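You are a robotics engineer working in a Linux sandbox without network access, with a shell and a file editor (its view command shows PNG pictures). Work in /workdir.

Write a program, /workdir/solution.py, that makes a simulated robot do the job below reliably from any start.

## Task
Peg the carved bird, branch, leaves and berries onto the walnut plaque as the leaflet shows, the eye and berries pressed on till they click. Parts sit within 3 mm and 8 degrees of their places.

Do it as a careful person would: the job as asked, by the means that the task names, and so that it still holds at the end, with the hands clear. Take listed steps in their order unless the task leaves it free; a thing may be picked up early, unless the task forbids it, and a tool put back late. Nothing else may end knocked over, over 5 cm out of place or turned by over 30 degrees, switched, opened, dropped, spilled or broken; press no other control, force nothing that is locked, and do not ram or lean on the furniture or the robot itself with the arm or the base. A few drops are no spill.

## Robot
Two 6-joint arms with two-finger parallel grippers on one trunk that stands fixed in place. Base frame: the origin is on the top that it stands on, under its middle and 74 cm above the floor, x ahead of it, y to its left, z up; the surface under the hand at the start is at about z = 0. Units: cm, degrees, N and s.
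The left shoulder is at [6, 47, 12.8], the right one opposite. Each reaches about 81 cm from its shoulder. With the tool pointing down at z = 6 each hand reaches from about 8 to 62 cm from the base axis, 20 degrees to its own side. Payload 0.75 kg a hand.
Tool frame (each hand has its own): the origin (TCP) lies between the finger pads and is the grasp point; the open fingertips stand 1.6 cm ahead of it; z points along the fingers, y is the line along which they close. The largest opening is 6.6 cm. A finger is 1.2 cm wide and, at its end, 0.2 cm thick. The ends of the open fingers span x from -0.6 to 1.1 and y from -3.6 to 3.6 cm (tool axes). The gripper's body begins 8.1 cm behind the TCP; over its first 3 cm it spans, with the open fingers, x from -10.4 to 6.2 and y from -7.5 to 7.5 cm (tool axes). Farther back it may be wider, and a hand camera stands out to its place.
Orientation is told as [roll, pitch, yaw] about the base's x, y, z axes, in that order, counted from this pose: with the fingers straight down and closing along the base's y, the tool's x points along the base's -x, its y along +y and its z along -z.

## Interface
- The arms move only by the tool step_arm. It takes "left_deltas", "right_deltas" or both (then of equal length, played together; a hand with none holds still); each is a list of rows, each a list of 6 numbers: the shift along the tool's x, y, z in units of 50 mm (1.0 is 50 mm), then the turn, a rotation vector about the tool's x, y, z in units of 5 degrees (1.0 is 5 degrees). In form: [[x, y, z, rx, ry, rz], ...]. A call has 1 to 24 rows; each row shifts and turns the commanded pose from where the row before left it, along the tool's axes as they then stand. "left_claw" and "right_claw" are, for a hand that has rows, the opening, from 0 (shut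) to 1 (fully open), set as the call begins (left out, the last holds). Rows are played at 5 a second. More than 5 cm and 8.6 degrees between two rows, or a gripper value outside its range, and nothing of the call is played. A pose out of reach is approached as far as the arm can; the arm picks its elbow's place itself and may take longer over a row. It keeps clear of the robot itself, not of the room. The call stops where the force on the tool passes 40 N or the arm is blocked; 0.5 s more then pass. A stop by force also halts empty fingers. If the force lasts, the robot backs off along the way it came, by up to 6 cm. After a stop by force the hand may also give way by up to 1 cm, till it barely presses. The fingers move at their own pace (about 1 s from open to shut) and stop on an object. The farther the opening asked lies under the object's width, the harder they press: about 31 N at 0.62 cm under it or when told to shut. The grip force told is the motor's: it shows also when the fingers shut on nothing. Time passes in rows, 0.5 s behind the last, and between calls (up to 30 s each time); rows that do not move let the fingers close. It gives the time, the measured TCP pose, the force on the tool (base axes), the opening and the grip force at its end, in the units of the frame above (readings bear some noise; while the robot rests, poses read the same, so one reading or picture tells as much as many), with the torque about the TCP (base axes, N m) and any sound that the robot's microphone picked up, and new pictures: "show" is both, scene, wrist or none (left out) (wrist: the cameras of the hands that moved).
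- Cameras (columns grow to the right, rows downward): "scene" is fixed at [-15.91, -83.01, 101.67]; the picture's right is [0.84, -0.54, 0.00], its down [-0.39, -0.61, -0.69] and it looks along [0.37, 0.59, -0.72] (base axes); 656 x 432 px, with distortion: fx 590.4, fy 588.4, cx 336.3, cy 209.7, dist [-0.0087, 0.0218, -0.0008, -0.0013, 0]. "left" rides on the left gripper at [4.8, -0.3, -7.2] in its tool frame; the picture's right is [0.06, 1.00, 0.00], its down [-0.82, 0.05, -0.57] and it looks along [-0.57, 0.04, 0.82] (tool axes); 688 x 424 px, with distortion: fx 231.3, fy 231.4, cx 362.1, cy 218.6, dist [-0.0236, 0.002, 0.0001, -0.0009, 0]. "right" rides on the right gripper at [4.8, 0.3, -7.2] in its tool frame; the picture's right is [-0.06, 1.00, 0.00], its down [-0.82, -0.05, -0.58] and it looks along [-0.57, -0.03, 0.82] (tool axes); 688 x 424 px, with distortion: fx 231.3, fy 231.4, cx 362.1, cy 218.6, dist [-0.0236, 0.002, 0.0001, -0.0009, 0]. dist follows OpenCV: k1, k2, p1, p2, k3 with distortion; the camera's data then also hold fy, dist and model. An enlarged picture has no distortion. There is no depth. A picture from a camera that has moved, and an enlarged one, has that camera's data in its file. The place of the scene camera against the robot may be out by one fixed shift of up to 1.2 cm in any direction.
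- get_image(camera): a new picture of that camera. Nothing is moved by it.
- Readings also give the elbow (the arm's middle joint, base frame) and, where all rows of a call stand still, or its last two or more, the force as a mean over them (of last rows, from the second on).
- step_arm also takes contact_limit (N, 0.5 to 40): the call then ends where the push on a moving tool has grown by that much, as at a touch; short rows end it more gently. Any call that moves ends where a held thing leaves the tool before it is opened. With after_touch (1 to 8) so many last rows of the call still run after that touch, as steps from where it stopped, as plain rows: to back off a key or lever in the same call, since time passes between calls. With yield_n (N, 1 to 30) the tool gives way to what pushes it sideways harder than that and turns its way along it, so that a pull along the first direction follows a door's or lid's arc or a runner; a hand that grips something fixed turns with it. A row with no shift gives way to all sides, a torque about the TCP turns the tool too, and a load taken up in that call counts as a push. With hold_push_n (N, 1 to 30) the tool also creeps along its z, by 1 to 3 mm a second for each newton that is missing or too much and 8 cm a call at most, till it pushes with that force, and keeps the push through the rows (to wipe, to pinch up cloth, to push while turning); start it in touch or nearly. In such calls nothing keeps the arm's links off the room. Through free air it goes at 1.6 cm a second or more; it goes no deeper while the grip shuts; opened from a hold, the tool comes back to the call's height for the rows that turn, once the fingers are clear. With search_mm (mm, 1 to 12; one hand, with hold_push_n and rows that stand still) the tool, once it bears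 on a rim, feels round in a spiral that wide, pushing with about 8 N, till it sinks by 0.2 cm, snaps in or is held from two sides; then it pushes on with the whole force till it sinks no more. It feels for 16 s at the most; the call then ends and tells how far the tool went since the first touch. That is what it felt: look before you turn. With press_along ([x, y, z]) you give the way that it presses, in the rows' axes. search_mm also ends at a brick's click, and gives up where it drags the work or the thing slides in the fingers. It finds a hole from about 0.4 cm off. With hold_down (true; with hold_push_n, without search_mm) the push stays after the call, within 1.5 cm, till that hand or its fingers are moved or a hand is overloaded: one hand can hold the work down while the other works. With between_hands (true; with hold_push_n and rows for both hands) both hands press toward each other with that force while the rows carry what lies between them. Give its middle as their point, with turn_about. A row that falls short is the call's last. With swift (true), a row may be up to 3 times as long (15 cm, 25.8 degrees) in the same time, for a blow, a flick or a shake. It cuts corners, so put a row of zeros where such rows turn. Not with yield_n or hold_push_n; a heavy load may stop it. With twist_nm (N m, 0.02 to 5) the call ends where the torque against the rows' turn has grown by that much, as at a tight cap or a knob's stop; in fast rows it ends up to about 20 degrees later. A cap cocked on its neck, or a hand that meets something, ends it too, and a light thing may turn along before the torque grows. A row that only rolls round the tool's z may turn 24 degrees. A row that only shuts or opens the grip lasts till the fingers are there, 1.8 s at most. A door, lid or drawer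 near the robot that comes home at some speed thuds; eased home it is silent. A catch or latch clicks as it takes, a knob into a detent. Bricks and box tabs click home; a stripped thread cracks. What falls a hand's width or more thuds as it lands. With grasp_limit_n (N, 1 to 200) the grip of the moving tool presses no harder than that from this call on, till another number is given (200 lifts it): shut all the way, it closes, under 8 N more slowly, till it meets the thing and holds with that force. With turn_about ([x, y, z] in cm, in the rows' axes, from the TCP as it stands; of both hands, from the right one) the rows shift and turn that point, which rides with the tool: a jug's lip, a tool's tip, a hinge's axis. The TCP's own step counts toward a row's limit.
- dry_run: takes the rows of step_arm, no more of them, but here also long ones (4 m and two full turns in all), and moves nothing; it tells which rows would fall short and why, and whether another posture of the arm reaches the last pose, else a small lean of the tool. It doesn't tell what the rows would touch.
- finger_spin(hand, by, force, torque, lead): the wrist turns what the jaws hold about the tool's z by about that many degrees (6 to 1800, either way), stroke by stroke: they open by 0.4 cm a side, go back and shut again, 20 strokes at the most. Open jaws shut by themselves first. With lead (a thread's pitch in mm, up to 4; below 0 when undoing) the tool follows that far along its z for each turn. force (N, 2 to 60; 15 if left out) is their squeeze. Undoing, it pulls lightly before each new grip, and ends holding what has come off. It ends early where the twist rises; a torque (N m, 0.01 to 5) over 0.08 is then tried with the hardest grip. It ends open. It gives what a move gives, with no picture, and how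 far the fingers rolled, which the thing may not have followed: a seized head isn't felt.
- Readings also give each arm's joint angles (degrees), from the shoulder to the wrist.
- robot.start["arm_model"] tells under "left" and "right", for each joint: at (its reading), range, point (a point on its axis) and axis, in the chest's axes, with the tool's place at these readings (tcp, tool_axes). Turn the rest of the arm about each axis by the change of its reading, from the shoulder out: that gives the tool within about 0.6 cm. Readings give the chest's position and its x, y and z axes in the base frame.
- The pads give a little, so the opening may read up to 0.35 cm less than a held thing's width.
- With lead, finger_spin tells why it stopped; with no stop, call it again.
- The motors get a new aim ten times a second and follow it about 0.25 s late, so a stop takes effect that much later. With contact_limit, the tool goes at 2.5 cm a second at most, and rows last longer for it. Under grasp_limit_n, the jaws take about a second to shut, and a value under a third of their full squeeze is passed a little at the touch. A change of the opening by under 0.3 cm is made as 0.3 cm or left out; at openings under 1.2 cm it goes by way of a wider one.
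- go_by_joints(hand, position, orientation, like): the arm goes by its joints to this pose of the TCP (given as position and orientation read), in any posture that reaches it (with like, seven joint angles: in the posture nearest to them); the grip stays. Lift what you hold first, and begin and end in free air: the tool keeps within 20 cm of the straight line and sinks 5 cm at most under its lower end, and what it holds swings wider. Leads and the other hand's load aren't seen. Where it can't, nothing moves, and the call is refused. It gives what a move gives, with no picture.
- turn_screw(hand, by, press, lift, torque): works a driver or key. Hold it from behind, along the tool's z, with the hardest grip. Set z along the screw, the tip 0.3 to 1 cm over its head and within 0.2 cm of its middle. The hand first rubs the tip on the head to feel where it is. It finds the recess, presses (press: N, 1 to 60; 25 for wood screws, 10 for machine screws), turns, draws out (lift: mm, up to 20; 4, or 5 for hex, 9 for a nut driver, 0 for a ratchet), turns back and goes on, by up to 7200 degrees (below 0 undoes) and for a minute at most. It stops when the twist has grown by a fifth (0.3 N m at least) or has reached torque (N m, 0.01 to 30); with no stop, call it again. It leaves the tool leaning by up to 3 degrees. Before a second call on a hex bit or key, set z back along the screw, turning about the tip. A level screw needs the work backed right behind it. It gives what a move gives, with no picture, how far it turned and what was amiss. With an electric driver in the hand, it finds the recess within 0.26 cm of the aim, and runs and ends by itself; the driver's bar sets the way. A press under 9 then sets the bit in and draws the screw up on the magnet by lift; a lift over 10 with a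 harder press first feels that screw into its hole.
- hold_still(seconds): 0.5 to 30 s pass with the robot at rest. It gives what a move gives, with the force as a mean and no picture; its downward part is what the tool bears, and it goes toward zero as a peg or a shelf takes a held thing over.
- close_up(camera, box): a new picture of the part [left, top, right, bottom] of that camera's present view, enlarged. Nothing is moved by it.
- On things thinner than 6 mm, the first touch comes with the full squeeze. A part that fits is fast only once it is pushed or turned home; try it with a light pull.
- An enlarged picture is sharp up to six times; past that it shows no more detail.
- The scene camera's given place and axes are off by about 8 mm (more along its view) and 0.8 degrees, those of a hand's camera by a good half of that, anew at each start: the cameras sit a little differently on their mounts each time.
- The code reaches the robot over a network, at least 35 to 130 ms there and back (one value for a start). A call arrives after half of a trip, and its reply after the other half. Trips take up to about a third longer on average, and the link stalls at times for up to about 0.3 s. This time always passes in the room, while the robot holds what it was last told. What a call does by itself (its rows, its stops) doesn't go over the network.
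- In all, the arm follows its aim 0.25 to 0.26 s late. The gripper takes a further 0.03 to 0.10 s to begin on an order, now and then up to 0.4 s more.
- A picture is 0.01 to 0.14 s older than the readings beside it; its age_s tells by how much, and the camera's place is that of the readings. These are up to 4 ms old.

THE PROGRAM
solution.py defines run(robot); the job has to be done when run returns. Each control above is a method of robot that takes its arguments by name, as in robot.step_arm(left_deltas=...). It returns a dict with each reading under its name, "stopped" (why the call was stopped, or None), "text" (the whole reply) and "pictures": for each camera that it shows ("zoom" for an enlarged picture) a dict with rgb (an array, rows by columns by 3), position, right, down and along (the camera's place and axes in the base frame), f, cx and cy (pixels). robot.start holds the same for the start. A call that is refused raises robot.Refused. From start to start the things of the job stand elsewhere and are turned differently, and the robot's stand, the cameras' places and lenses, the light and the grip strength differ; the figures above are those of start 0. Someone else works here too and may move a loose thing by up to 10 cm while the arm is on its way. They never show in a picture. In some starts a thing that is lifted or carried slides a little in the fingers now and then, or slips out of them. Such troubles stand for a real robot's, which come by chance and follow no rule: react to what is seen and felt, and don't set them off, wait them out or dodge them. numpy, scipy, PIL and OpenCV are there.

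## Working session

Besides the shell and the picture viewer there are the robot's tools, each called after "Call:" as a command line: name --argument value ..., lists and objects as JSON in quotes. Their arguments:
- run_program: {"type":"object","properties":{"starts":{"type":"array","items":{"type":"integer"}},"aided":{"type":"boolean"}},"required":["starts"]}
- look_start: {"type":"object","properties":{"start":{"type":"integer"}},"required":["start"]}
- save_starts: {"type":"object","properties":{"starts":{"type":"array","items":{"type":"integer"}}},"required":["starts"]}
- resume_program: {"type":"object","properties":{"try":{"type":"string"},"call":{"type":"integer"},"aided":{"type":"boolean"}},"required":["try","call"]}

Start 0 reads:
time_s: 0.0
left_position: [33.76, 10.74, 22.64]
left_orientation: [0.6, 0.5, -0.1]
left_contact_force: [1.1, -0.2, -0.3]
left_torque: [0.02, 0.0, 0.01]
left_gripper_width: 6.61
left_finger_force: 0.0
left_joint angles: [52.6, 20.7, 0.0, 61.9, 0.1, 98.2, 52.5]
left_elbow: [15.79, 34.12, 38.71]
right_position: [32.56, -13.96, 22.68]
right_orientation: [-0.6, 0.5, 0.0]
right_contact_force: [-0.5, 0.4, -0.6]
right_torque: [0.01, 0.0, 0.03]
right_gripper_width: 6.61
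right_finger_force: 0.0
right_joint angles: [51.2, 13.4, 0.0, 72.7, 0.0, 94.7, 51.1]
right_elbow: [14.0, -37.12, 40.62]
chest position: [0.01, -0.01, 12.77]
chest axes: [[1.0, 0.0, 0.0], [0.0, 1.0, 0.0], [0.0, 0.0, 1.0]]
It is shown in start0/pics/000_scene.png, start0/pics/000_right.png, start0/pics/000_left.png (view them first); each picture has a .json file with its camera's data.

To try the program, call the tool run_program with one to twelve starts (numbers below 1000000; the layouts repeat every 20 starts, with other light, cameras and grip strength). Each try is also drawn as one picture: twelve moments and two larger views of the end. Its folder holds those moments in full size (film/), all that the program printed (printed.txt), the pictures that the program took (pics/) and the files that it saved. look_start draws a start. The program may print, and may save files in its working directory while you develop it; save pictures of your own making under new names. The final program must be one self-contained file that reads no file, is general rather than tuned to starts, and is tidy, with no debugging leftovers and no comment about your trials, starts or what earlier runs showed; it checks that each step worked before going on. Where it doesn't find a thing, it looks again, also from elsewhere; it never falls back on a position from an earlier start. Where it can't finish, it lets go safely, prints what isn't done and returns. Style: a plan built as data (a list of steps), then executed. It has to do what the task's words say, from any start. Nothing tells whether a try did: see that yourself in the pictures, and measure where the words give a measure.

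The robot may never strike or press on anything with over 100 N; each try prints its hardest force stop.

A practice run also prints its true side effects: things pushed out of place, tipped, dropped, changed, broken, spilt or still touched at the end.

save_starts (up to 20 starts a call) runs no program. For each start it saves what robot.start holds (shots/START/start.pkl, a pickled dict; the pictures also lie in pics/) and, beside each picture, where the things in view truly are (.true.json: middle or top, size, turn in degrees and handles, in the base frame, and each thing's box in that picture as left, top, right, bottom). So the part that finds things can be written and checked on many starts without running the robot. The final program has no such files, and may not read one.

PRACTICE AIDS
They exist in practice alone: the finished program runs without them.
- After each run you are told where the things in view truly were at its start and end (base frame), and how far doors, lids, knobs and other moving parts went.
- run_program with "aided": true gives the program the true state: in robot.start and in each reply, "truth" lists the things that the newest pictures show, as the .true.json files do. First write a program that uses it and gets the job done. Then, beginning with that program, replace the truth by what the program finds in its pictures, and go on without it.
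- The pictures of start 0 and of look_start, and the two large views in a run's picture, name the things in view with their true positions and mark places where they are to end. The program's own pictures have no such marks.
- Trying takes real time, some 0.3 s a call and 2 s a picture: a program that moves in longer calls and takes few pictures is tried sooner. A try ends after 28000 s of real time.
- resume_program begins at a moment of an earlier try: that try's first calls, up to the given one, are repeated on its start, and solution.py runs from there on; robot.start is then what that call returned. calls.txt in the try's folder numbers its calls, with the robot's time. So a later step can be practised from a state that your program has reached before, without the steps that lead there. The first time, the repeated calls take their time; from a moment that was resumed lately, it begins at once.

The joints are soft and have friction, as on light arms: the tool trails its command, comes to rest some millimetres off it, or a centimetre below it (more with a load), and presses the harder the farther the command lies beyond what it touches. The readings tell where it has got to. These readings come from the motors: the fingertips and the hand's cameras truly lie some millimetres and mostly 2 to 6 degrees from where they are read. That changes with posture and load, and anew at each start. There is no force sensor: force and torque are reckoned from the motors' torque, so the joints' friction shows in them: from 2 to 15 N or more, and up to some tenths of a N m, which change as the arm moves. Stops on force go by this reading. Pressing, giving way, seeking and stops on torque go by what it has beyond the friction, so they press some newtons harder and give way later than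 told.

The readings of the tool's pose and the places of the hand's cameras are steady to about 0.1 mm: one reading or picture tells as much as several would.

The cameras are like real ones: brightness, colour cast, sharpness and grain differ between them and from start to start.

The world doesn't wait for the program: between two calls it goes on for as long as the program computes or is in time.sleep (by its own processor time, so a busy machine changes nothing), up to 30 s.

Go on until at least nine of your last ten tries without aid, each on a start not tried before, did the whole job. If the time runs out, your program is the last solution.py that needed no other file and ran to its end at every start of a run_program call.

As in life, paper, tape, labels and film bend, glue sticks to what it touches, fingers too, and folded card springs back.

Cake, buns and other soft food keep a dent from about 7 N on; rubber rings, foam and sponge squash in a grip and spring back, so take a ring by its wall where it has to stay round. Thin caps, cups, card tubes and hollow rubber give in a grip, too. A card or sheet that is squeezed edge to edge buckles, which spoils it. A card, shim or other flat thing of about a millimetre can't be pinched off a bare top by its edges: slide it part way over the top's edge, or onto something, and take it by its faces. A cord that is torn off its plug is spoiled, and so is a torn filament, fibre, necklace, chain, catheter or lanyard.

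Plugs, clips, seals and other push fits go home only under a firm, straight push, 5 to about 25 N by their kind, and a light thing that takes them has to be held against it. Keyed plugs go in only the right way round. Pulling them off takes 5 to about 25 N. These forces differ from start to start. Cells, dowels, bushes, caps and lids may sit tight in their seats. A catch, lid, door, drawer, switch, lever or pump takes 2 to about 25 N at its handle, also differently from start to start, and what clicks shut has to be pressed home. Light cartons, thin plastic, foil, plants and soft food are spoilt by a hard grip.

```bash
cd /workdir; ls -laR . | head -50; for f in start0/pics/*.json; do echo $f; cat $f; echo; done; nproc; free -g; python3 -c "import cv2, scipy, numpy; print(cv2.__version__, scipy.__version__, numpy.__version__)"; pip list 2>/dev/null
```

```text
.:
total 16
drwxr-xr-x  4 agent agent 4096 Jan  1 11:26 .
drwxr-xr-x 22 root  root  4096 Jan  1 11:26 ..
drwxr-xr-x  2 agent agent 4096 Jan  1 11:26 pics
drwxr-xr-x  3 agent agent 4096 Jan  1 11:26 start0

./pics:
total 8
drwxr-xr-x 2 agent agent 4096 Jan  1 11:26 .
drwxr-xr-x 4 agent agent 4096 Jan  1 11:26 ..

./start0:
total 12
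drwxr-xr-x 3 agent agent 4096 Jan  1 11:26 .
drwxr-xr-x 4 agent agent 4096 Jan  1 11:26 ..
drwxr-xr-x 2 agent agent 4096 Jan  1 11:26 pics

./start0/pics:
total 1200
drwxr-xr-x 2 agent agent   4096 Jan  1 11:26 .
drwxr-xr-x 3 agent agent   4096 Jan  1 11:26 ..
-rw-r--r-- 1 agent agent    272 Jan  1  1970 000_left.json
-rw-r--r-- 1 agent agent 403951 Jan  1  1970 000_left.png
-rw-r--r-- 1 agent agent    275 Jan  1  1970 000_right.json
-rw-r--r-- 1 agent agent 392900 Jan  1  1970 000_right.png
-rw-r--r-- 1 agent agent    277 Jan  1  1970 000_scene.json
-rw-r--r-- 1 agent agent 408731 Jan  1  1970 000_scene.png
start0/pics/000_left.json
{"position": [29.03, 10.41, 29.83], "right": [-0.0591, 0.9982, 0.012], "down": [0.8214, 0.0418, 0.5687], "along": [0.5672, 0.0435, -0.8224], "f": 231.3, "cx": 362.1, "cy": 218.6, "fy": 231.4, "dist": [-0.0236, 0.002, 0.0001, -0.0009, 0], "model": "radial", "age_s": 0.028}
start0/pics/000_right.json
{"position": [27.9, -13.55, 29.89], "right": [0.0591, 0.9982, -0.0106], "down": [0.8211, -0.0425, 0.5693], "along": [0.5677, -0.0423, -0.8221], "f": 231.3, "cx": 362.1, "cy": 218.6, "fy": 231.4, "dist": [-0.0236, 0.002, 0.0001, -0.0009, 0], "model": "radial", "age_s": 0.038}
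start0/pics/000_scene.json
{"position": [-15.91, -83.01, 101.67], "right": [0.8447, -0.5353, 0.0], "down": [-0.386, -0.6091, -0.6929], "along": [0.3709, 0.5852, -0.7211], "f": 590.4, "cx": 336.3, "cy": 209.7, "fy": 588.4, "dist": [-0.0087, 0.0218, -0.0008, -0.0013, 0], "model": "radial", "age_s": 0.046}
2
               total        used        free      shared  buff/cache   available
Mem:               3           0           3           0           0           3
Swap:              0           0           0
4.12.0 1.16.1 2.3.5
```

View /workdir/start0/pics/000_scene.png

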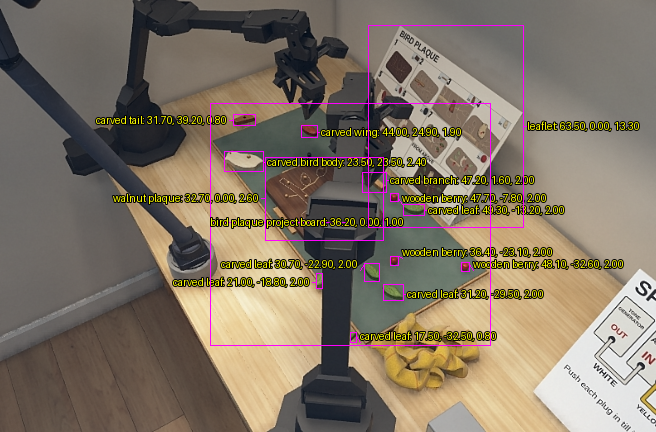

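View /workdir/start0/pics/000_right.png

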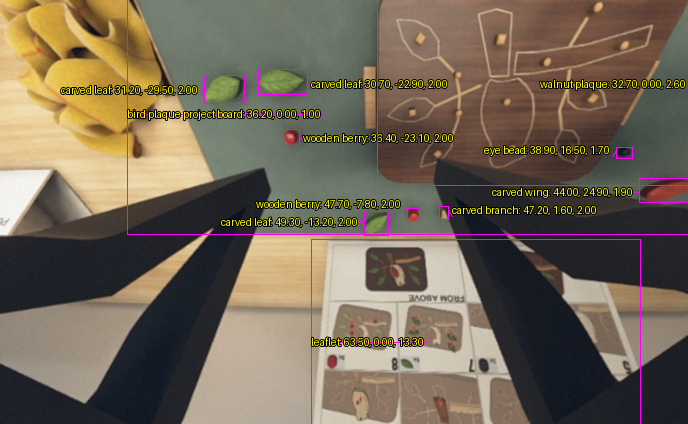

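View /workdir/start0/pics/000_left.png

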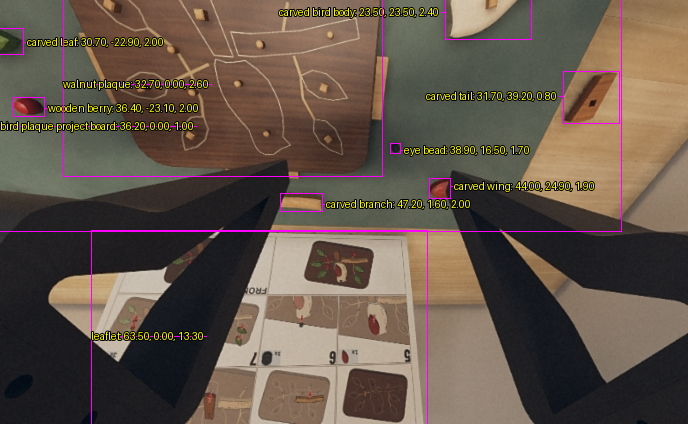

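Call:
save_starts --starts '[0,1,2,3,4,5,6,7,8,9,10,11,12,13,14,15,16,17,18,19]'

```text
shots/0: start.pkl, pics/000_scene.true.json, pics/000_right.true.json, pics/000_left.true.json
shots/1: start.pkl, pics/000_scene.true.json, pics/000_right.true.json, pics/000_left.true.json
shots/2: start.pkl, pics/000_scene.true.json, pics/000_right.true.json, pics/000_left.true.json
shots/3: start.pkl, pics/000_scene.true.json, pics/000_right.true.json, pics/000_left.true.json
shots/4: start.pkl, pics/000_scene.true.json, pics/000_right.true.json, pics/000_left.true.json
shots/5: start.pkl, pics/000_scene.true.json, pics/000_right.true.json, pics/000_left.true.json
shots/6: start.pkl, pics/000_scene.true.json, pics/000_right.true.json, pics/000_left.true.json
shots/7: start.pkl, pics/000_scene.true.json, pics/000_right.true.json, pics/000_left.true.json
shots/8: start.pkl, pics/000_scene.true.json, pics/000_right.true.json, pics/000_left.true.json
shots/9: start.pkl, pics/000_scene.true.json, pics/000_right.true.json, pics/000_left.true.json
shots/10: start.pkl, pics/000_scene.true.json, pics/000_right.true.json, pics/000_left.true.json
shots/11: start.pkl, pics/000_scene.true.json, pics/000_right.true.json, pics/000_left.true.json
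shots/12: start.pkl, pics/000_scene.true.json, pics/000_right.true.json, pics/000_left.true.json
shots/13: start.pkl, pics/000_scene.true.json, pics/000_right.true.json, pics/000_left.true.json
shots/14: start.pkl, pics/000_scene.true.json, pics/000_right.true.json, pics/000_left.true.json
shots/15: start.pkl, pics/000_scene.true.json, pics/000_right.true.json, pics/000_left.true.json
shots/16: start.pkl, pics/000_scene.true.json, pics/000_right.true.json, pics/000_left.true.json
shots/17: start.pkl, pics/000_scene.true.json, pics/000_right.true.json, pics/000_left.true.json
shots/18: start.pkl, pics/000_scene.true.json, pics/000_right.true.json, pics/000_left.true.json
shots/19: start.pkl, pics/000_scene.true.json, pics/000_right.true.json, pics/000_left.true.json
```

```bash
cd /workdir; ls -R shots/0; for f in shots/0/pics/*.true.json; do echo $f; cat $f; echo; done; python3 -c "
import pickle
d=pickle.load(open('shots/0/start.pkl','rb'))
for k,v in d.items():
    if k=='pictures':
        for c,p in v.items(): print(c,{a:(b.shape if a=='rgb' else b) for a,b in p.items()})
    else: print(k,':',v)
"
```

```text
shots/0:
pics
start.pkl

shots/0/pics:
000_left.json
000_left.png
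000_left.true.json
000_right.json
000_right.png
000_right.true.json
000_scene.json
000_scene.png
000_scene.true.json
shots/0/pics/000_left.true.json
{"time_s": 0.0, "things": [{"name": "carved branch", "centre": [47.2, 1.6, 2.0], "size": [11.4, 3.5, 1.6], "yaw": 81.0, "tilt": 0, "foot_top_z": [1.2, 2.8], "box": [280, 193, 322, 211]}, {"name": "carved bird body", "centre": [23.5, 23.5, 2.4], "size": [6.4, 9.1, 2.3], "yaw": 16.0, "tilt": 0, "foot_top_z": [1.2, 3.5], "box": [445, -10, 531, 39]}, {"name": "carved tail", "centre": [31.7, 39.2, 0.8], "size": [3.9, 5.0, 1.5], "yaw": -74.0, "tilt": 180, "foot_top_z": [0.0, 1.5], "box": [563, 71, 619, 123]}, {"name": "carved wing", "centre": [44.0, 24.9, 1.9], "size": [3.3, 5.2, 1.4], "yaw": 171.0, "tilt": 0, "foot_top_z": [1.2, 2.6], "box": [429, 178, 450, 198]}, {"name": "carved leaf", "centre": [21.0, -18.8, 2.0], "size": [4.9, 2.3, 1.5], "yaw": 28.0, "tilt": 0, "foot_top_z": [1.2, 2.7]}, {"name": "carved leaf", "centre": [30.7, -22.9, 2.0], "size": [4.9, 2.3, 1.5], "yaw": 92.0, "tilt": 0, "foot_top_z": [1.2, 2.7], "box": [-2, 28, 23, 54]}, {"name": "carved leaf", "centre": [17.5, -32.5, 0.8], "size": [4.9, 2.3, 1.5], "yaw": -14.0, "tilt": 0, "foot_top_z": [0.0, 1.5]}, {"name": "carved leaf", "centre": [31.2, -29.5, 2.0], "size": [4.9, 2.3, 1.5], "yaw": -70.0, "tilt": 0, "foot_top_z": [1.2, 2.7]}, {"name": "carved leaf", "centre": [49.3, -13.2, 2.0], "size": [4.9, 2.3, 1.5], "yaw": 136.0, "tilt": 0, "foot_top_z": [1.2, 2.7]}, {"name": "eye bead", "centre": [38.9, 16.5, 1.7], "size": [1.0, 1.0, 1.0], "yaw": -70.0, "tilt": 0, "foot_top_z": [1.2, 2.2], "box": [390, 143, 400, 153]}, {"name": "wooden berry", "centre": [47.7, -7.8, 2.0], "size": [1.6, 1.6, 1.6], "yaw": 60.0, "tilt": 0, "foot_top_z": [1.2, 2.8]}, {"name": "wooden berry",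 "centre": [36.4, -23.1, 2.0], "size": [1.6, 1.6, 1.6], "yaw": -151.0, "tilt": 0, "foot_top_z": [1.2, 2.8], "box": [13, 97, 44, 116]}, {"name": "wooden berry", "centre": [48.1, -32.6, 2.0], "size": [1.6, 1.6, 1.6], "yaw": 175.0, "tilt": 0, "foot_top_z": [1.2, 2.8]}, {"name": "walnut plaque", "centre": [32.7, 0.0, 2.6], "size": [26.0, 19.0, 2.7], "yaw": -90.0, "tilt": 0, "foot_top_z": [1.2, 3.9], "box": [63, -11, 382, 176]}, {"name": "bird plaque project board", "centre": [36.2, 0.0, 1.0], "size": [72.0, 32.0, 2.0], "yaw": -90.0, "tilt": 0, "foot_top_z": [0.0, 2.0], "box": [-5, -5, 621, 231]}, {"name": "leaflet", "centre": [63.5, 0.0, 13.3], "size": [42.0, 19.3, 26.5], "yaw": -90.0, "tilt": 0, "foot_top_z": [0.0, 26.5], "box": [91, 230, 427, 448]}]}
shots/0/pics/000_right.true.json
{"time_s": 0.0, "things": [{"name": "carved branch", "centre": [47.2, 1.6, 2.0], "size": [11.4, 3.5, 1.6], "yaw": 81.0, "tilt": 0, "foot_top_z": [1.2, 2.8], "box": [439, 206, 448, 219]}, {"name": "carved bird body", "centre": [23.5, 23.5, 2.4], "size": [6.4, 9.1, 2.3], "yaw": 16.0, "tilt": 0, "foot_top_z": [1.2, 3.5]}, {"name": "carved tail", "centre": [31.7, 39.2, 0.8], "size": [3.9, 5.0, 1.5], "yaw": -74.0, "tilt": 180, "foot_top_z": [0.0, 1.5]}, {"name": "carved wing", "centre": [44.0, 24.9, 1.9], "size": [3.3, 5.2, 1.4], "yaw": 171.0, "tilt": 0, "foot_top_z": [1.2, 2.6], "box": [639, 178, 697, 202]}, {"name": "carved leaf", "centre": [21.0, -18.8, 2.0], "size": [4.9, 2.3, 1.5], "yaw": 28.0, "tilt": 0, "foot_top_z": [1.2, 2.7]}, {"name": "carved leaf", "centre": [30.7, -22.9, 2.0], "size": [4.9, 2.3, 1.5], "yaw": 92.0, "tilt": 0, "foot_top_z": [1.2, 2.7], "box": [258, 69, 307, 94]}, {"name": "carved leaf", "centre": [17.5, -32.5, 0.8], "size": [4.9, 2.3, 1.5], "yaw": -14.0, "tilt": 0, "foot_top_z":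 [0.0, 1.5]}, {"name": "carved leaf", "centre": [31.2, -29.5, 2.0], "size": [4.9, 2.3, 1.5], "yaw": -70.0, "tilt": 0, "foot_top_z": [1.2, 2.7], "box": [204, 75, 244, 103]}, {"name": "carved leaf", "centre": [49.3, -13.2, 2.0], "size": [4.9, 2.3, 1.5], "yaw": 136.0, "tilt": 0, "foot_top_z": [1.2, 2.7], "box": [364, 211, 388, 235]}, {"name": "eye bead", "centre": [38.9, 16.5, 1.7], "size": [1.0, 1.0, 1.0], "yaw": -70.0, "tilt": 0, "foot_top_z": [1.2, 2.2], "box": [616, 147, 632, 158]}, {"name": "wooden berry", "centre": [47.7, -7.8, 2.0], "size": [1.6, 1.6, 1.6], "yaw": 60.0, "tilt": 0, "foot_top_z": [1.2, 2.8], "box": [407, 208, 419, 221]}, {"name": "wooden berry", "centre": [36.4, -23.1, 2.0], "size": [1.6, 1.6, 1.6], "yaw": -151.0, "tilt": 0, "foot_top_z": [1.2, 2.8], "box": [283, 129, 299, 145]}, {"name": "wooden berry", "centre": [48.1, -32.6, 2.0], "size": [1.6, 1.6, 1.6], "yaw": 175.0, "tilt": 0, "foot_top_z": [1.2, 2.8]}, {"name": "walnut plaque", "centre": [32.7, 0.0, 2.6], "size": [26.0, 19.0, 2.7], "yaw": -90.0, "tilt": 0, "foot_top_z": [1.2, 3.9], "box": [377, -11, 694, 185]}, {"name": "bird plaque project board", "centre": [36.2, 0.0, 1.0], "size": [72.0, 32.0, 2.0], "yaw": -90.0, "tilt": 0, "foot_top_z": [0.0, 2.0], "box": [127, -7, 726, 234]}, {"name": "leaflet", "centre": [63.5, 0.0, 13.3], "size": [42.0, 19.3, 26.5], "yaw": -90.0, "tilt": 0, "foot_top_z": [0.0, 26.5], "box": [311, 239, 640, 448]}]}
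shots/0/pics/000_scene.true.json
{"time_s": 0.0, "things": [{"name": "carved branch", "centre": [47.2, 1.6, 2.0], "size": [11.4, 3.5, 1.6], "yaw": 81.0, "tilt": 0, "foot_top_z": [1.2, 2.8], "box": [362, 172, 386, 192]}, {"name": "carved bird body", "centre": [23.5, 23.5, 2.4], "size": [6.4, 9.1, 2.3], "yaw": 16.0, "tilt": 0, "foot_top_z": [1.2, 3.5], "box": [224, 151, 263, 171]}, {"name": "carved tail", "centre": [31.7, 39.2, 0.8], "size": [3.9, 5.0, 1.5], "yaw": -74.0, "tilt": 180, "foot_top_z": [0.0, 1.5], "box": [233, 114, 255, 125]}, {"name": "carved wing", "centre": [44.0, 24.9, 1.9], "size": [3.3, 5.2, 1.4], "yaw": 171.0, "tilt": 0, "foot_top_z": [1.2, 2.6], "box": [301, 125, 317, 137]}, {"name": "carved leaf", "centre": [21.0, -18.8, 2.0], "size": [4.9, 2.3, 1.5], "yaw": 28.0, "tilt": 0, "foot_top_z": [1.2, 2.7], "box": [316, 273, 322, 288]}, {"name": "carved leaf", "centre": [30.7, -22.9, 2.0], "size": [4.9, 2.3, 1.5], "yaw": 92.0, "tilt": 0, "foot_top_z": [1.2, 2.7], "box": [364, 263, 379, 281]}, {"name": "carved leaf", "centre": [17.5, -32.5, 0.8], "size": [4.9, 2.3, 1.5], "yaw": -14.0, "tilt": 0, "foot_top_z": [0.0, 1.5], "box": [350, 332, 356, 342]}, {"name": "carved leaf", "centre": [31.2, -29.5, 2.0], "size": [4.9, 2.3, 1.5], "yaw": -70.0, "tilt": 0, "foot_top_z": [1.2, 2.7], "box": [383, 284, 403, 300]}, {"name": "carved leaf", "centre": [49.3, -13.2, 2.0], "size": [4.9, 2.3, 1.5], "yaw": 136.0, "tilt": 0, "foot_top_z": [1.2, 2.7], "box": [403, 204, 424, 215]}, {"name": "eye bead", "centre": [38.9, 16.5, 1.7], "size": [1.0, 1.0, 1.0], "yaw": -70.0, "tilt": 0, "foot_top_z": [1.2, 2.2]}, {"name": "wooden berry", "centre": [47.7, -7.8, 2.0], "size": [1.6, 1.6, 1.6], "yaw": 60.0, "tilt": 0, "foot_top_z": [1.2, 2.8], "box": [390, 193, 398, 201]}, {"name": "wooden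 berry", "centre": [36.4, -23.1, 2.0], "size": [1.6, 1.6, 1.6], "yaw": -151.0, "tilt": 0, "foot_top_z": [1.2, 2.8], "box": [390, 256, 398, 265]}, {"name": "wooden berry", "centre": [48.1, -32.6, 2.0], "size": [1.6, 1.6, 1.6], "yaw": 175.0, "tilt": 0, "foot_top_z": [1.2, 2.8], "box": [461, 262, 469, 271]}, {"name": "walnut plaque", "centre": [32.7, 0.0, 2.6], "size": [26.0, 19.0, 2.7], "yaw": -90.0, "tilt": 0, "foot_top_z": [1.2, 3.9], "box": [265, 157, 383, 240]}, {"name": "bird plaque project board", "centre": [36.2, 0.0, 1.0], "size": [72.0, 32.0, 2.0], "yaw": -90.0, "tilt": 0, "foot_top_z": [0.0, 2.0], "box": [210, 103, 490, 345]}, {"name": "leaflet", "centre": [63.5, 0.0, 13.3], "size": [42.0, 19.3, 26.5], "yaw": -90.0, "tilt": 0, "foot_top_z": [0.0, 26.5], "box": [368, 25, 523, 227]}]}
stopped : None
text : time_s: 0.0
left_position: [33.76, 10.74, 22.64]
left_orientation: [0.6, 0.5, -0.1]
left_contact_force: [1.1, -0.2, -0.3]
left_torque: [0.02, 0.0, 0.01]
left_gripper_width: 6.61
left_finger_force: 0.0
left_joint angles: [52.6, 20.7, 0.0, 61.9, 0.1, 98.2, 52.5]
left_elbow: [15.79, 34.12, 38.71]
right_position: [32.56, -13.96, 22.68]
right_orientation: [-0.6, 0.5, 0.0]
right_contact_force: [-0.5, 0.4, -0.6]
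right_torque: [0.01, 0.0, 0.03]
right_gripper_width: 6.61
right_finger_force: 0.0
right_joint angles: [51.2, 13.4, 0.0, 72.7, 0.0, 94.7, 51.1]
right_elbow: [14.0, -37.12, 40.62]
chest position: [0.01, -0.01, 12.77]
chest axes: [[1.0, 0.0, 0.0], [0.0, 1.0, 0.0], [0.0, 0.0, 1.0]]
time_s : 0.0
left_position : [33.76, 10.74, 22.64]
left_orientation : [0.6, 0.5, -0.1]
left_contact_force : [1.1, -0.2, -0.3]
left_torque : [0.02, 0.0, 0.01]
left_gripper_width : 6.61
left_finger_force : 0.0
left_joint angles : [52.6, 20.7, 0.0, 61.9, 0.1, 98.2, 52.5]
left_elbow : [15.79, 34.12, 38.71]
right_position : [32.56, -13.96, 22.68]
right_orientation : [-0.6, 0.5, 0.0]
right_contact_force : [-0.5, 0.4, -0.6]
right_torque : [0.01, 0.0, 0.03]
right_gripper_width : 6.61
right_finger_force : 0.0
right_joint angles : [51.2, 13.4, 0.0, 72.7, 0.0, 94.7, 51.1]
right_elbow : [14.0, -37.12, 40.62]
chest position : [0.01, -0.01, 12.77]
chest axes : [[1.0, 0.0, 0.0], [0.0, 1.0, 0.0], [0.0, 0.0, 1.0]]
scene {'position': array([-15.91, -83.01, 101.67]), 'right': array([ 0.8447, -0.5353,  0.    ]), 'down': array([-0.386 , -0.6091, -0.6929]), 'along': array([ 0.3709,  0.5852, -0.7211]), 'f': 590.4, 'cx': 336.3, 'cy': 209.7, 'fy': 588.4, 'dist': array([-0.0087,  0.0218, -0.0008, -0.0013,  0.    ]), 'model': 'radial', 'age_s': 0.046, 'rgb': (432, 656, 3)}
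right {'position': array([ 27.9 , -13.55,  29.89]), 'right': array([ 0.0591,  0.9982, -0.0106]), 'down': array([ 0.8211, -0.0425,  0.5693]), 'along': array([ 0.5677, -0.0423, -0.8221]), 'f': 231.3, 'cx': 362.1, 'cy': 218.6, 'fy': 231.4, 'dist': array([-0.0236,  0.002 ,  0.0001, -0.0009,  0.    ]), 'model': 'radial', 'age_s': 0.038, 'rgb': (424, 688, 3)}
left {'position': array([29.03, 10.41, 29.83]), 'right': array([-0.0591,  0.9982,  0.012 ]), 'down': array([0.8214, 0.0418, 0.5687]), 'along': array([ 0.5672,  0.0435, -0.8224]), 'f': 231.3, 'cx': 362.1, 'cy': 218.6, 'fy': 231.4, 'dist': array([-0.0236,  0.002 ,  0.0001, -0.0009,  0.    ]), 'model': 'radial', 'age_s': 0.028, 'rgb': (424, 688, 3)}
arm_model : {'left': {'at': [52.57, 20.75, 0.0, 61.86, 0.05, 98.23, 52.47], 'range': [[-175.0, 175.0], [-104.0, 70.0], [0.0, 0.0], [2.0, 178.0], [-175.0, 175.0], [-105.0, 126.0], [-175.0, 175.0]], 'point': [[6.0, 47.0, -4.8], [6.0, 47.0, 0.0], [6.0, 47.0, 0.0], [15.84, 34.14, 25.95], [27.9, 18.39, 28.52], [33.92, 10.51, 29.81], [33.82, 10.63, 19.33]], 'axis': [[0.0, 0.0, -1.0], [0.7941, 0.6078, 0.0], [0.0, 0.0, 0.0], [0.7941, 0.6078, 0.0], [-0.6027, 0.7875, -0.1286], [0.7942, 0.6077, -0.0009], [0.0096, -0.0111, 0.9999]], 'slides': [False, False, False, False, False, False, False], 'tcp': [33.74, 10.73, 9.83], 'tool_axes': [[-1.0, 0.001, 0.0088], [0.0011, 0.9999, 0.011], [-0.0088, 0.0111, -0.9999]]}, 'right': {'at': [51.21, 13.39, 0.0, 72.71, 0.01, 94.72, 51.15], 'range': [[-175.0, 175.0], [-104.0, 70.0], [0.0, 0.0], [2.0, 178.0], [-175.0, 175.0], [-105.0, 126.0], [-175.0, 175.0]], 'point': [[6.0, -47.0, -4.8], [6.0, -47.0, 0.0], [6.0, -47.0, 0.0], [13.98, -37.07, 27.81], [26.48, -21.52, 29.17], [32.73, -13.74, 29.85], [32.64, -13.86, 19.38]], 'axis': [[0.0, 0.0, 1.0], [-0.7794, 0.6265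, 0.0], [0.0, 0.0, 0.0], [-0.7794, 0.6265, 0.0], [0.6251, 0.7776, 0.0681], [-0.7794, 0.6265, 0.0001], [-0.009, -0.011, -0.9999]], 'slides': [False, False, False, False, False, False, False], 'tcp': [32.56, -13.96, 9.88], 'tool_axes': [[-1.0, -0.0002, 0.0082], [-0.0003, 0.9999, -0.011], [-0.0082, -0.011, -0.9999]]}}
```

```bash
cd /workdir; cat > summ.py <<'E'
import json,pickle
for s in range(20):
    t=json.load(open(f'shots/{s}/pics/000_scene.true.json'))['things']
    d=pickle.load(open(f'shots/{s}/start.pkl','rb'))
    print('== start',s,d['left_position'],d['right_position'],d['left_elbow'],d['arm_model']['left']['point'][1], d['pictures']['scene']['position'], d['pictures']['left']['f'], d['pictures']['left']['rgb'].shape)
    for x in t:
        print('   ',x['name'][:18].ljust(18),x['centre'],x['size'],x['yaw'],x['tilt'], {k:v for k,v in x.items() if k not in('name','centre','size','yaw','tilt','foot_top_z','box')} or '')
E
python3 summ.py | head -150
```

```text
== start 0 [33.76, 10.74, 22.64] [32.56, -13.96, 22.68] [15.79, 34.12, 38.71] [6.0, 47.0, 0.0] [-15.91 -83.01 101.67] 231.3 (424, 688, 3)
    carved branch      [47.2, 1.6, 2.0] [11.4, 3.5, 1.6] 81.0 0 
    carved bird body   [23.5, 23.5, 2.4] [6.4, 9.1, 2.3] 16.0 0 
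    carved tail        [31.7, 39.2, 0.8] [3.9, 5.0, 1.5] -74.0 180 
    carved wing        [44.0, 24.9, 1.9] [3.3, 5.2, 1.4] 171.0 0 
    carved leaf        [21.0, -18.8, 2.0] [4.9, 2.3, 1.5] 28.0 0 
    carved leaf        [30.7, -22.9, 2.0] [4.9, 2.3, 1.5] 92.0 0 
    carved leaf        [17.5, -32.5, 0.8] [4.9, 2.3, 1.5] -14.0 0 
    carved leaf        [31.2, -29.5, 2.0] [4.9, 2.3, 1.5] -70.0 0 
    carved leaf        [49.3, -13.2, 2.0] [4.9, 2.3, 1.5] 136.0 0 
    eye bead           [38.9, 16.5, 1.7] [1.0, 1.0, 1.0] -70.0 0 
    wooden berry       [47.7, -7.8, 2.0] [1.6, 1.6, 1.6] 60.0 0 
    wooden berry       [36.4, -23.1, 2.0] [1.6, 1.6, 1.6] -151.0 0 
    wooden berry       [48.1, -32.6, 2.0] [1.6, 1.6, 1.6] 175.0 0 
    walnut plaque      [32.7, 0.0, 2.6] [26.0, 19.0, 2.7] -90.0 0 
    bird plaque projec [36.2, 0.0, 1.0] [72.0, 32.0, 2.0] -90.0 0 
    leaflet            [63.5, 0.0, 13.3] [42.0, 19.3, 26.5] -90.0 0 
== start 1 [31.68, 15.9, 22.72] [34.44, -8.33, 22.58] [12.69, 38.78, 41.48] [6.0, 47.0, 0.0] [-26.77 -85.39 141.2 ] 231.3 (424, 688, 3)
    carved branch      [49.1, 5.8, 2.0] [11.4, 3.5, 1.6] 74.0 0 
    carved bird body   [18.9, 21.7, 2.1] [6.4, 9.1, 2.3] -76.0 13 
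    carved tail        [29.1, 37.1, 1.4] [3.9, 5.0, 1.5] -112.0 33 
    carved wing        [36.6, 33.0, 1.9] [3.3, 5.2, 1.4] 22.0 0 
    carved leaf        [20.5, -21.4, 2.0] [4.9, 2.3, 1.5] 156.0 0 
    carved leaf        [16.4, -29.8, 0.8] [4.9, 2.3, 1.5] -53.0 0 
    carved leaf        [17.2, -12.3, 0.8] [4.9, 2.3, 1.5] 163.0 0 
    carved leaf        [30.5, -27.5, 2.0] [4.9, 2.3, 1.5] -5.0 0 
    carved leaf        [47.2, -11.8, 2.0] [4.9, 2.3, 1.5] 100.0 0 
    eye bead           [40.6, 18.3, 1.7] [1.0, 1.0, 1.0] -22.0 0 
    wooden berry       [42.6, -16.4, 2.0] [1.6, 1.6, 1.6] 37.0 0 
    wooden berry       [41.4, -25.6, 2.0] [1.6, 1.6, 1.6] 25.0 0 
    wooden berry       [37.9, -29.9, 2.0] [1.6, 1.6, 1.6] 108.0 0 
    walnut plaque      [32.7, 0.0, 2.6] [26.0, 19.0, 2.7] -90.0 0 
    bird plaque projec [36.2, 0.0, 1.0] [72.0, 32.0, 2.0] -90.0 0 
    leaflet            [63.5, 0.0, 13.3] [42.0, 19.3, 26.5] -90.0 0 
== start 2 [31.84, 15.67, 22.73] [34.38, -8.67, 22.68] [12.9, 38.6, 41.41] [6.0, 47.0, 0.0] [-39.07 -72.79 148.25] 231.3 (424, 688, 3)
    carved branch      [49.3, 17.9, 2.0] [11.4, 3.5, 1.6] 76.0 0 
    carved bird body   [14.8, 5.6, 1.2] [6.4, 9.1, 2.3] 94.0 0 
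    carved tail        [25.9, 29.4, 2.0] [3.9, 5.0, 1.5] -44.0 0 
    carved wing        [51.1, 28.4, 1.9] [3.3, 5.2, 1.4] 67.0 0 
    carved leaf        [15.8, -16.6, 0.8] [4.9, 2.3, 1.5] 129.0 0 
    carved leaf        [25.1, -22.9, 2.0] [4.9, 2.3, 1.5] 105.0 0 
    carved leaf        [16.5, -6.0, 0.8] [4.9, 2.3, 1.5] -72.0 180 
    carved leaf        [26.7, -30.3, 2.0] [4.9, 2.3, 1.5] -85.0 0 
    carved leaf        [49.2, -6.8, 2.0] [4.9, 2.3, 1.5] 8.0 0 
    eye bead           [39.6, 15.7, 1.7] [1.0, 1.0, 1.0] -104.0 0 
    wooden berry       [50.7, -17.2, 2.0] [1.6, 1.6, 1.6] -101.0 0 
    wooden berry       [41.6, -29.5, 2.0] [1.6, 1.6, 1.6] -164.0 0 
    wooden berry       [48.0, -31.2, 2.0] [1.6, 1.6, 1.6] -54.0 0 
    walnut plaque      [32.7, 0.0, 2.6] [26.0, 19.0, 2.7] -90.0 0 
    bird plaque projec [36.2, 0.0, 1.0] [72.0, 32.0, 2.0] -90.0 0 
    leaflet            [63.5, 0.0, 13.3] [42.0, 19.3, 26.5] -90.0 0 
== start 3 [31.75, 15.67, 22.74] [36.41, -20.59, 22.77] [12.89, 38.61, 41.4] [6.0, 47.0, 0.0] [ -7.83 -42.02  77.65] 231.3 (424, 688, 3)
    carved branch      [47.3, -1.5, 2.0] [11.4, 3.5, 1.6] -110.0 0 
    carved bird body   [16.0, 19.7, 1.8] [6.4, 9.1, 2.3] 101.0 8 
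    carved tail        [20.7, 31.5, 2.0] [3.9, 5.0, 1.5] 124.0 0 
    carved wing        [47.9, 26.5, 1.9] [3.3, 5.2, 1.4] 162.0 0 
    carved leaf        [17.5, -8.1, 0.8] [4.9, 2.3, 1.5] 64.0 0 
    carved leaf        [16.6, -20.9, 0.8] [4.9, 2.3, 1.5] -66.0 180 
    carved leaf        [26.1, -17.2, 2.0] [4.9, 2.3, 1.5] -85.0 0 
    carved leaf        [17.2, -26.8, 0.8] [4.9, 2.3, 1.5] -169.0 0 
    carved leaf        [38.8, -20.3, 2.0] [4.9, 2.3, 1.5] 43.0 0 
    eye bead           [51.1, 13.7, 1.7] [1.0, 1.0, 1.0] 39.0 0 
    wooden berry       [43.5, -15.4, 2.0] [1.6, 1.6, 1.6] -32.0 0 
    wooden berry       [37.5, -26.0, 2.0] [1.6, 1.6, 1.6] -139.0 0 
    wooden berry       [38.5, -30.2, 2.0] [1.6, 1.6, 1.6] -113.0 0 
    walnut plaque      [32.7, 0.0, 2.6] [26.0, 19.0, 2.7] -90.0 0 
    bird plaque projec [36.2, 0.0, 1.0] [72.0, 32.0, 2.0] -90.0 0 Traceback (most recent call last):
  File "/workdir/summ.py", line 7, in <module>
    print('   ',x['name'][:18].ljust(18),x['centre'],x['size'],x['yaw'],x['tilt'], {k:v for k,v in x.items() if k not in('name','centre','size','yaw','tilt','foot_top_z','box')} or '')
                                                     ~^^^^^^^^
KeyError: 'size'
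```

```bash
cd /workdir; python3 -c "
import cv2,numpy as np
ims=[cv2.imread(f'shots/{s}/pics/000_scene.png') for s in range(20)]
print([i.shape for i in ims])
ims=[cv2.resize(i,(656,432)) for i in ims]
for k in range(2):
    g=np.vstack([np.hstack(ims[k*9+r*3:k*9+r*3+3]) for r in range(3)])
    cv2.imwrite(f'pics/scenes{k}.png',g)
"
```

```text
[(432, 656, 3), (432, 656, 3), (432, 656, 3), (432, 656, 3), (432, 656, 3), (432, 656, 3), (432, 656, 3), (432, 656, 3), (432, 656, 3), (432, 656, 3), (432, 656, 3), (432, 656, 3), (432, 656, 3), (432, 656, 3), (432, 656, 3), (432, 656, 3), (432, 656, 3), (432, 656, 3), (432, 656, 3), (432, 656, 3)]
```

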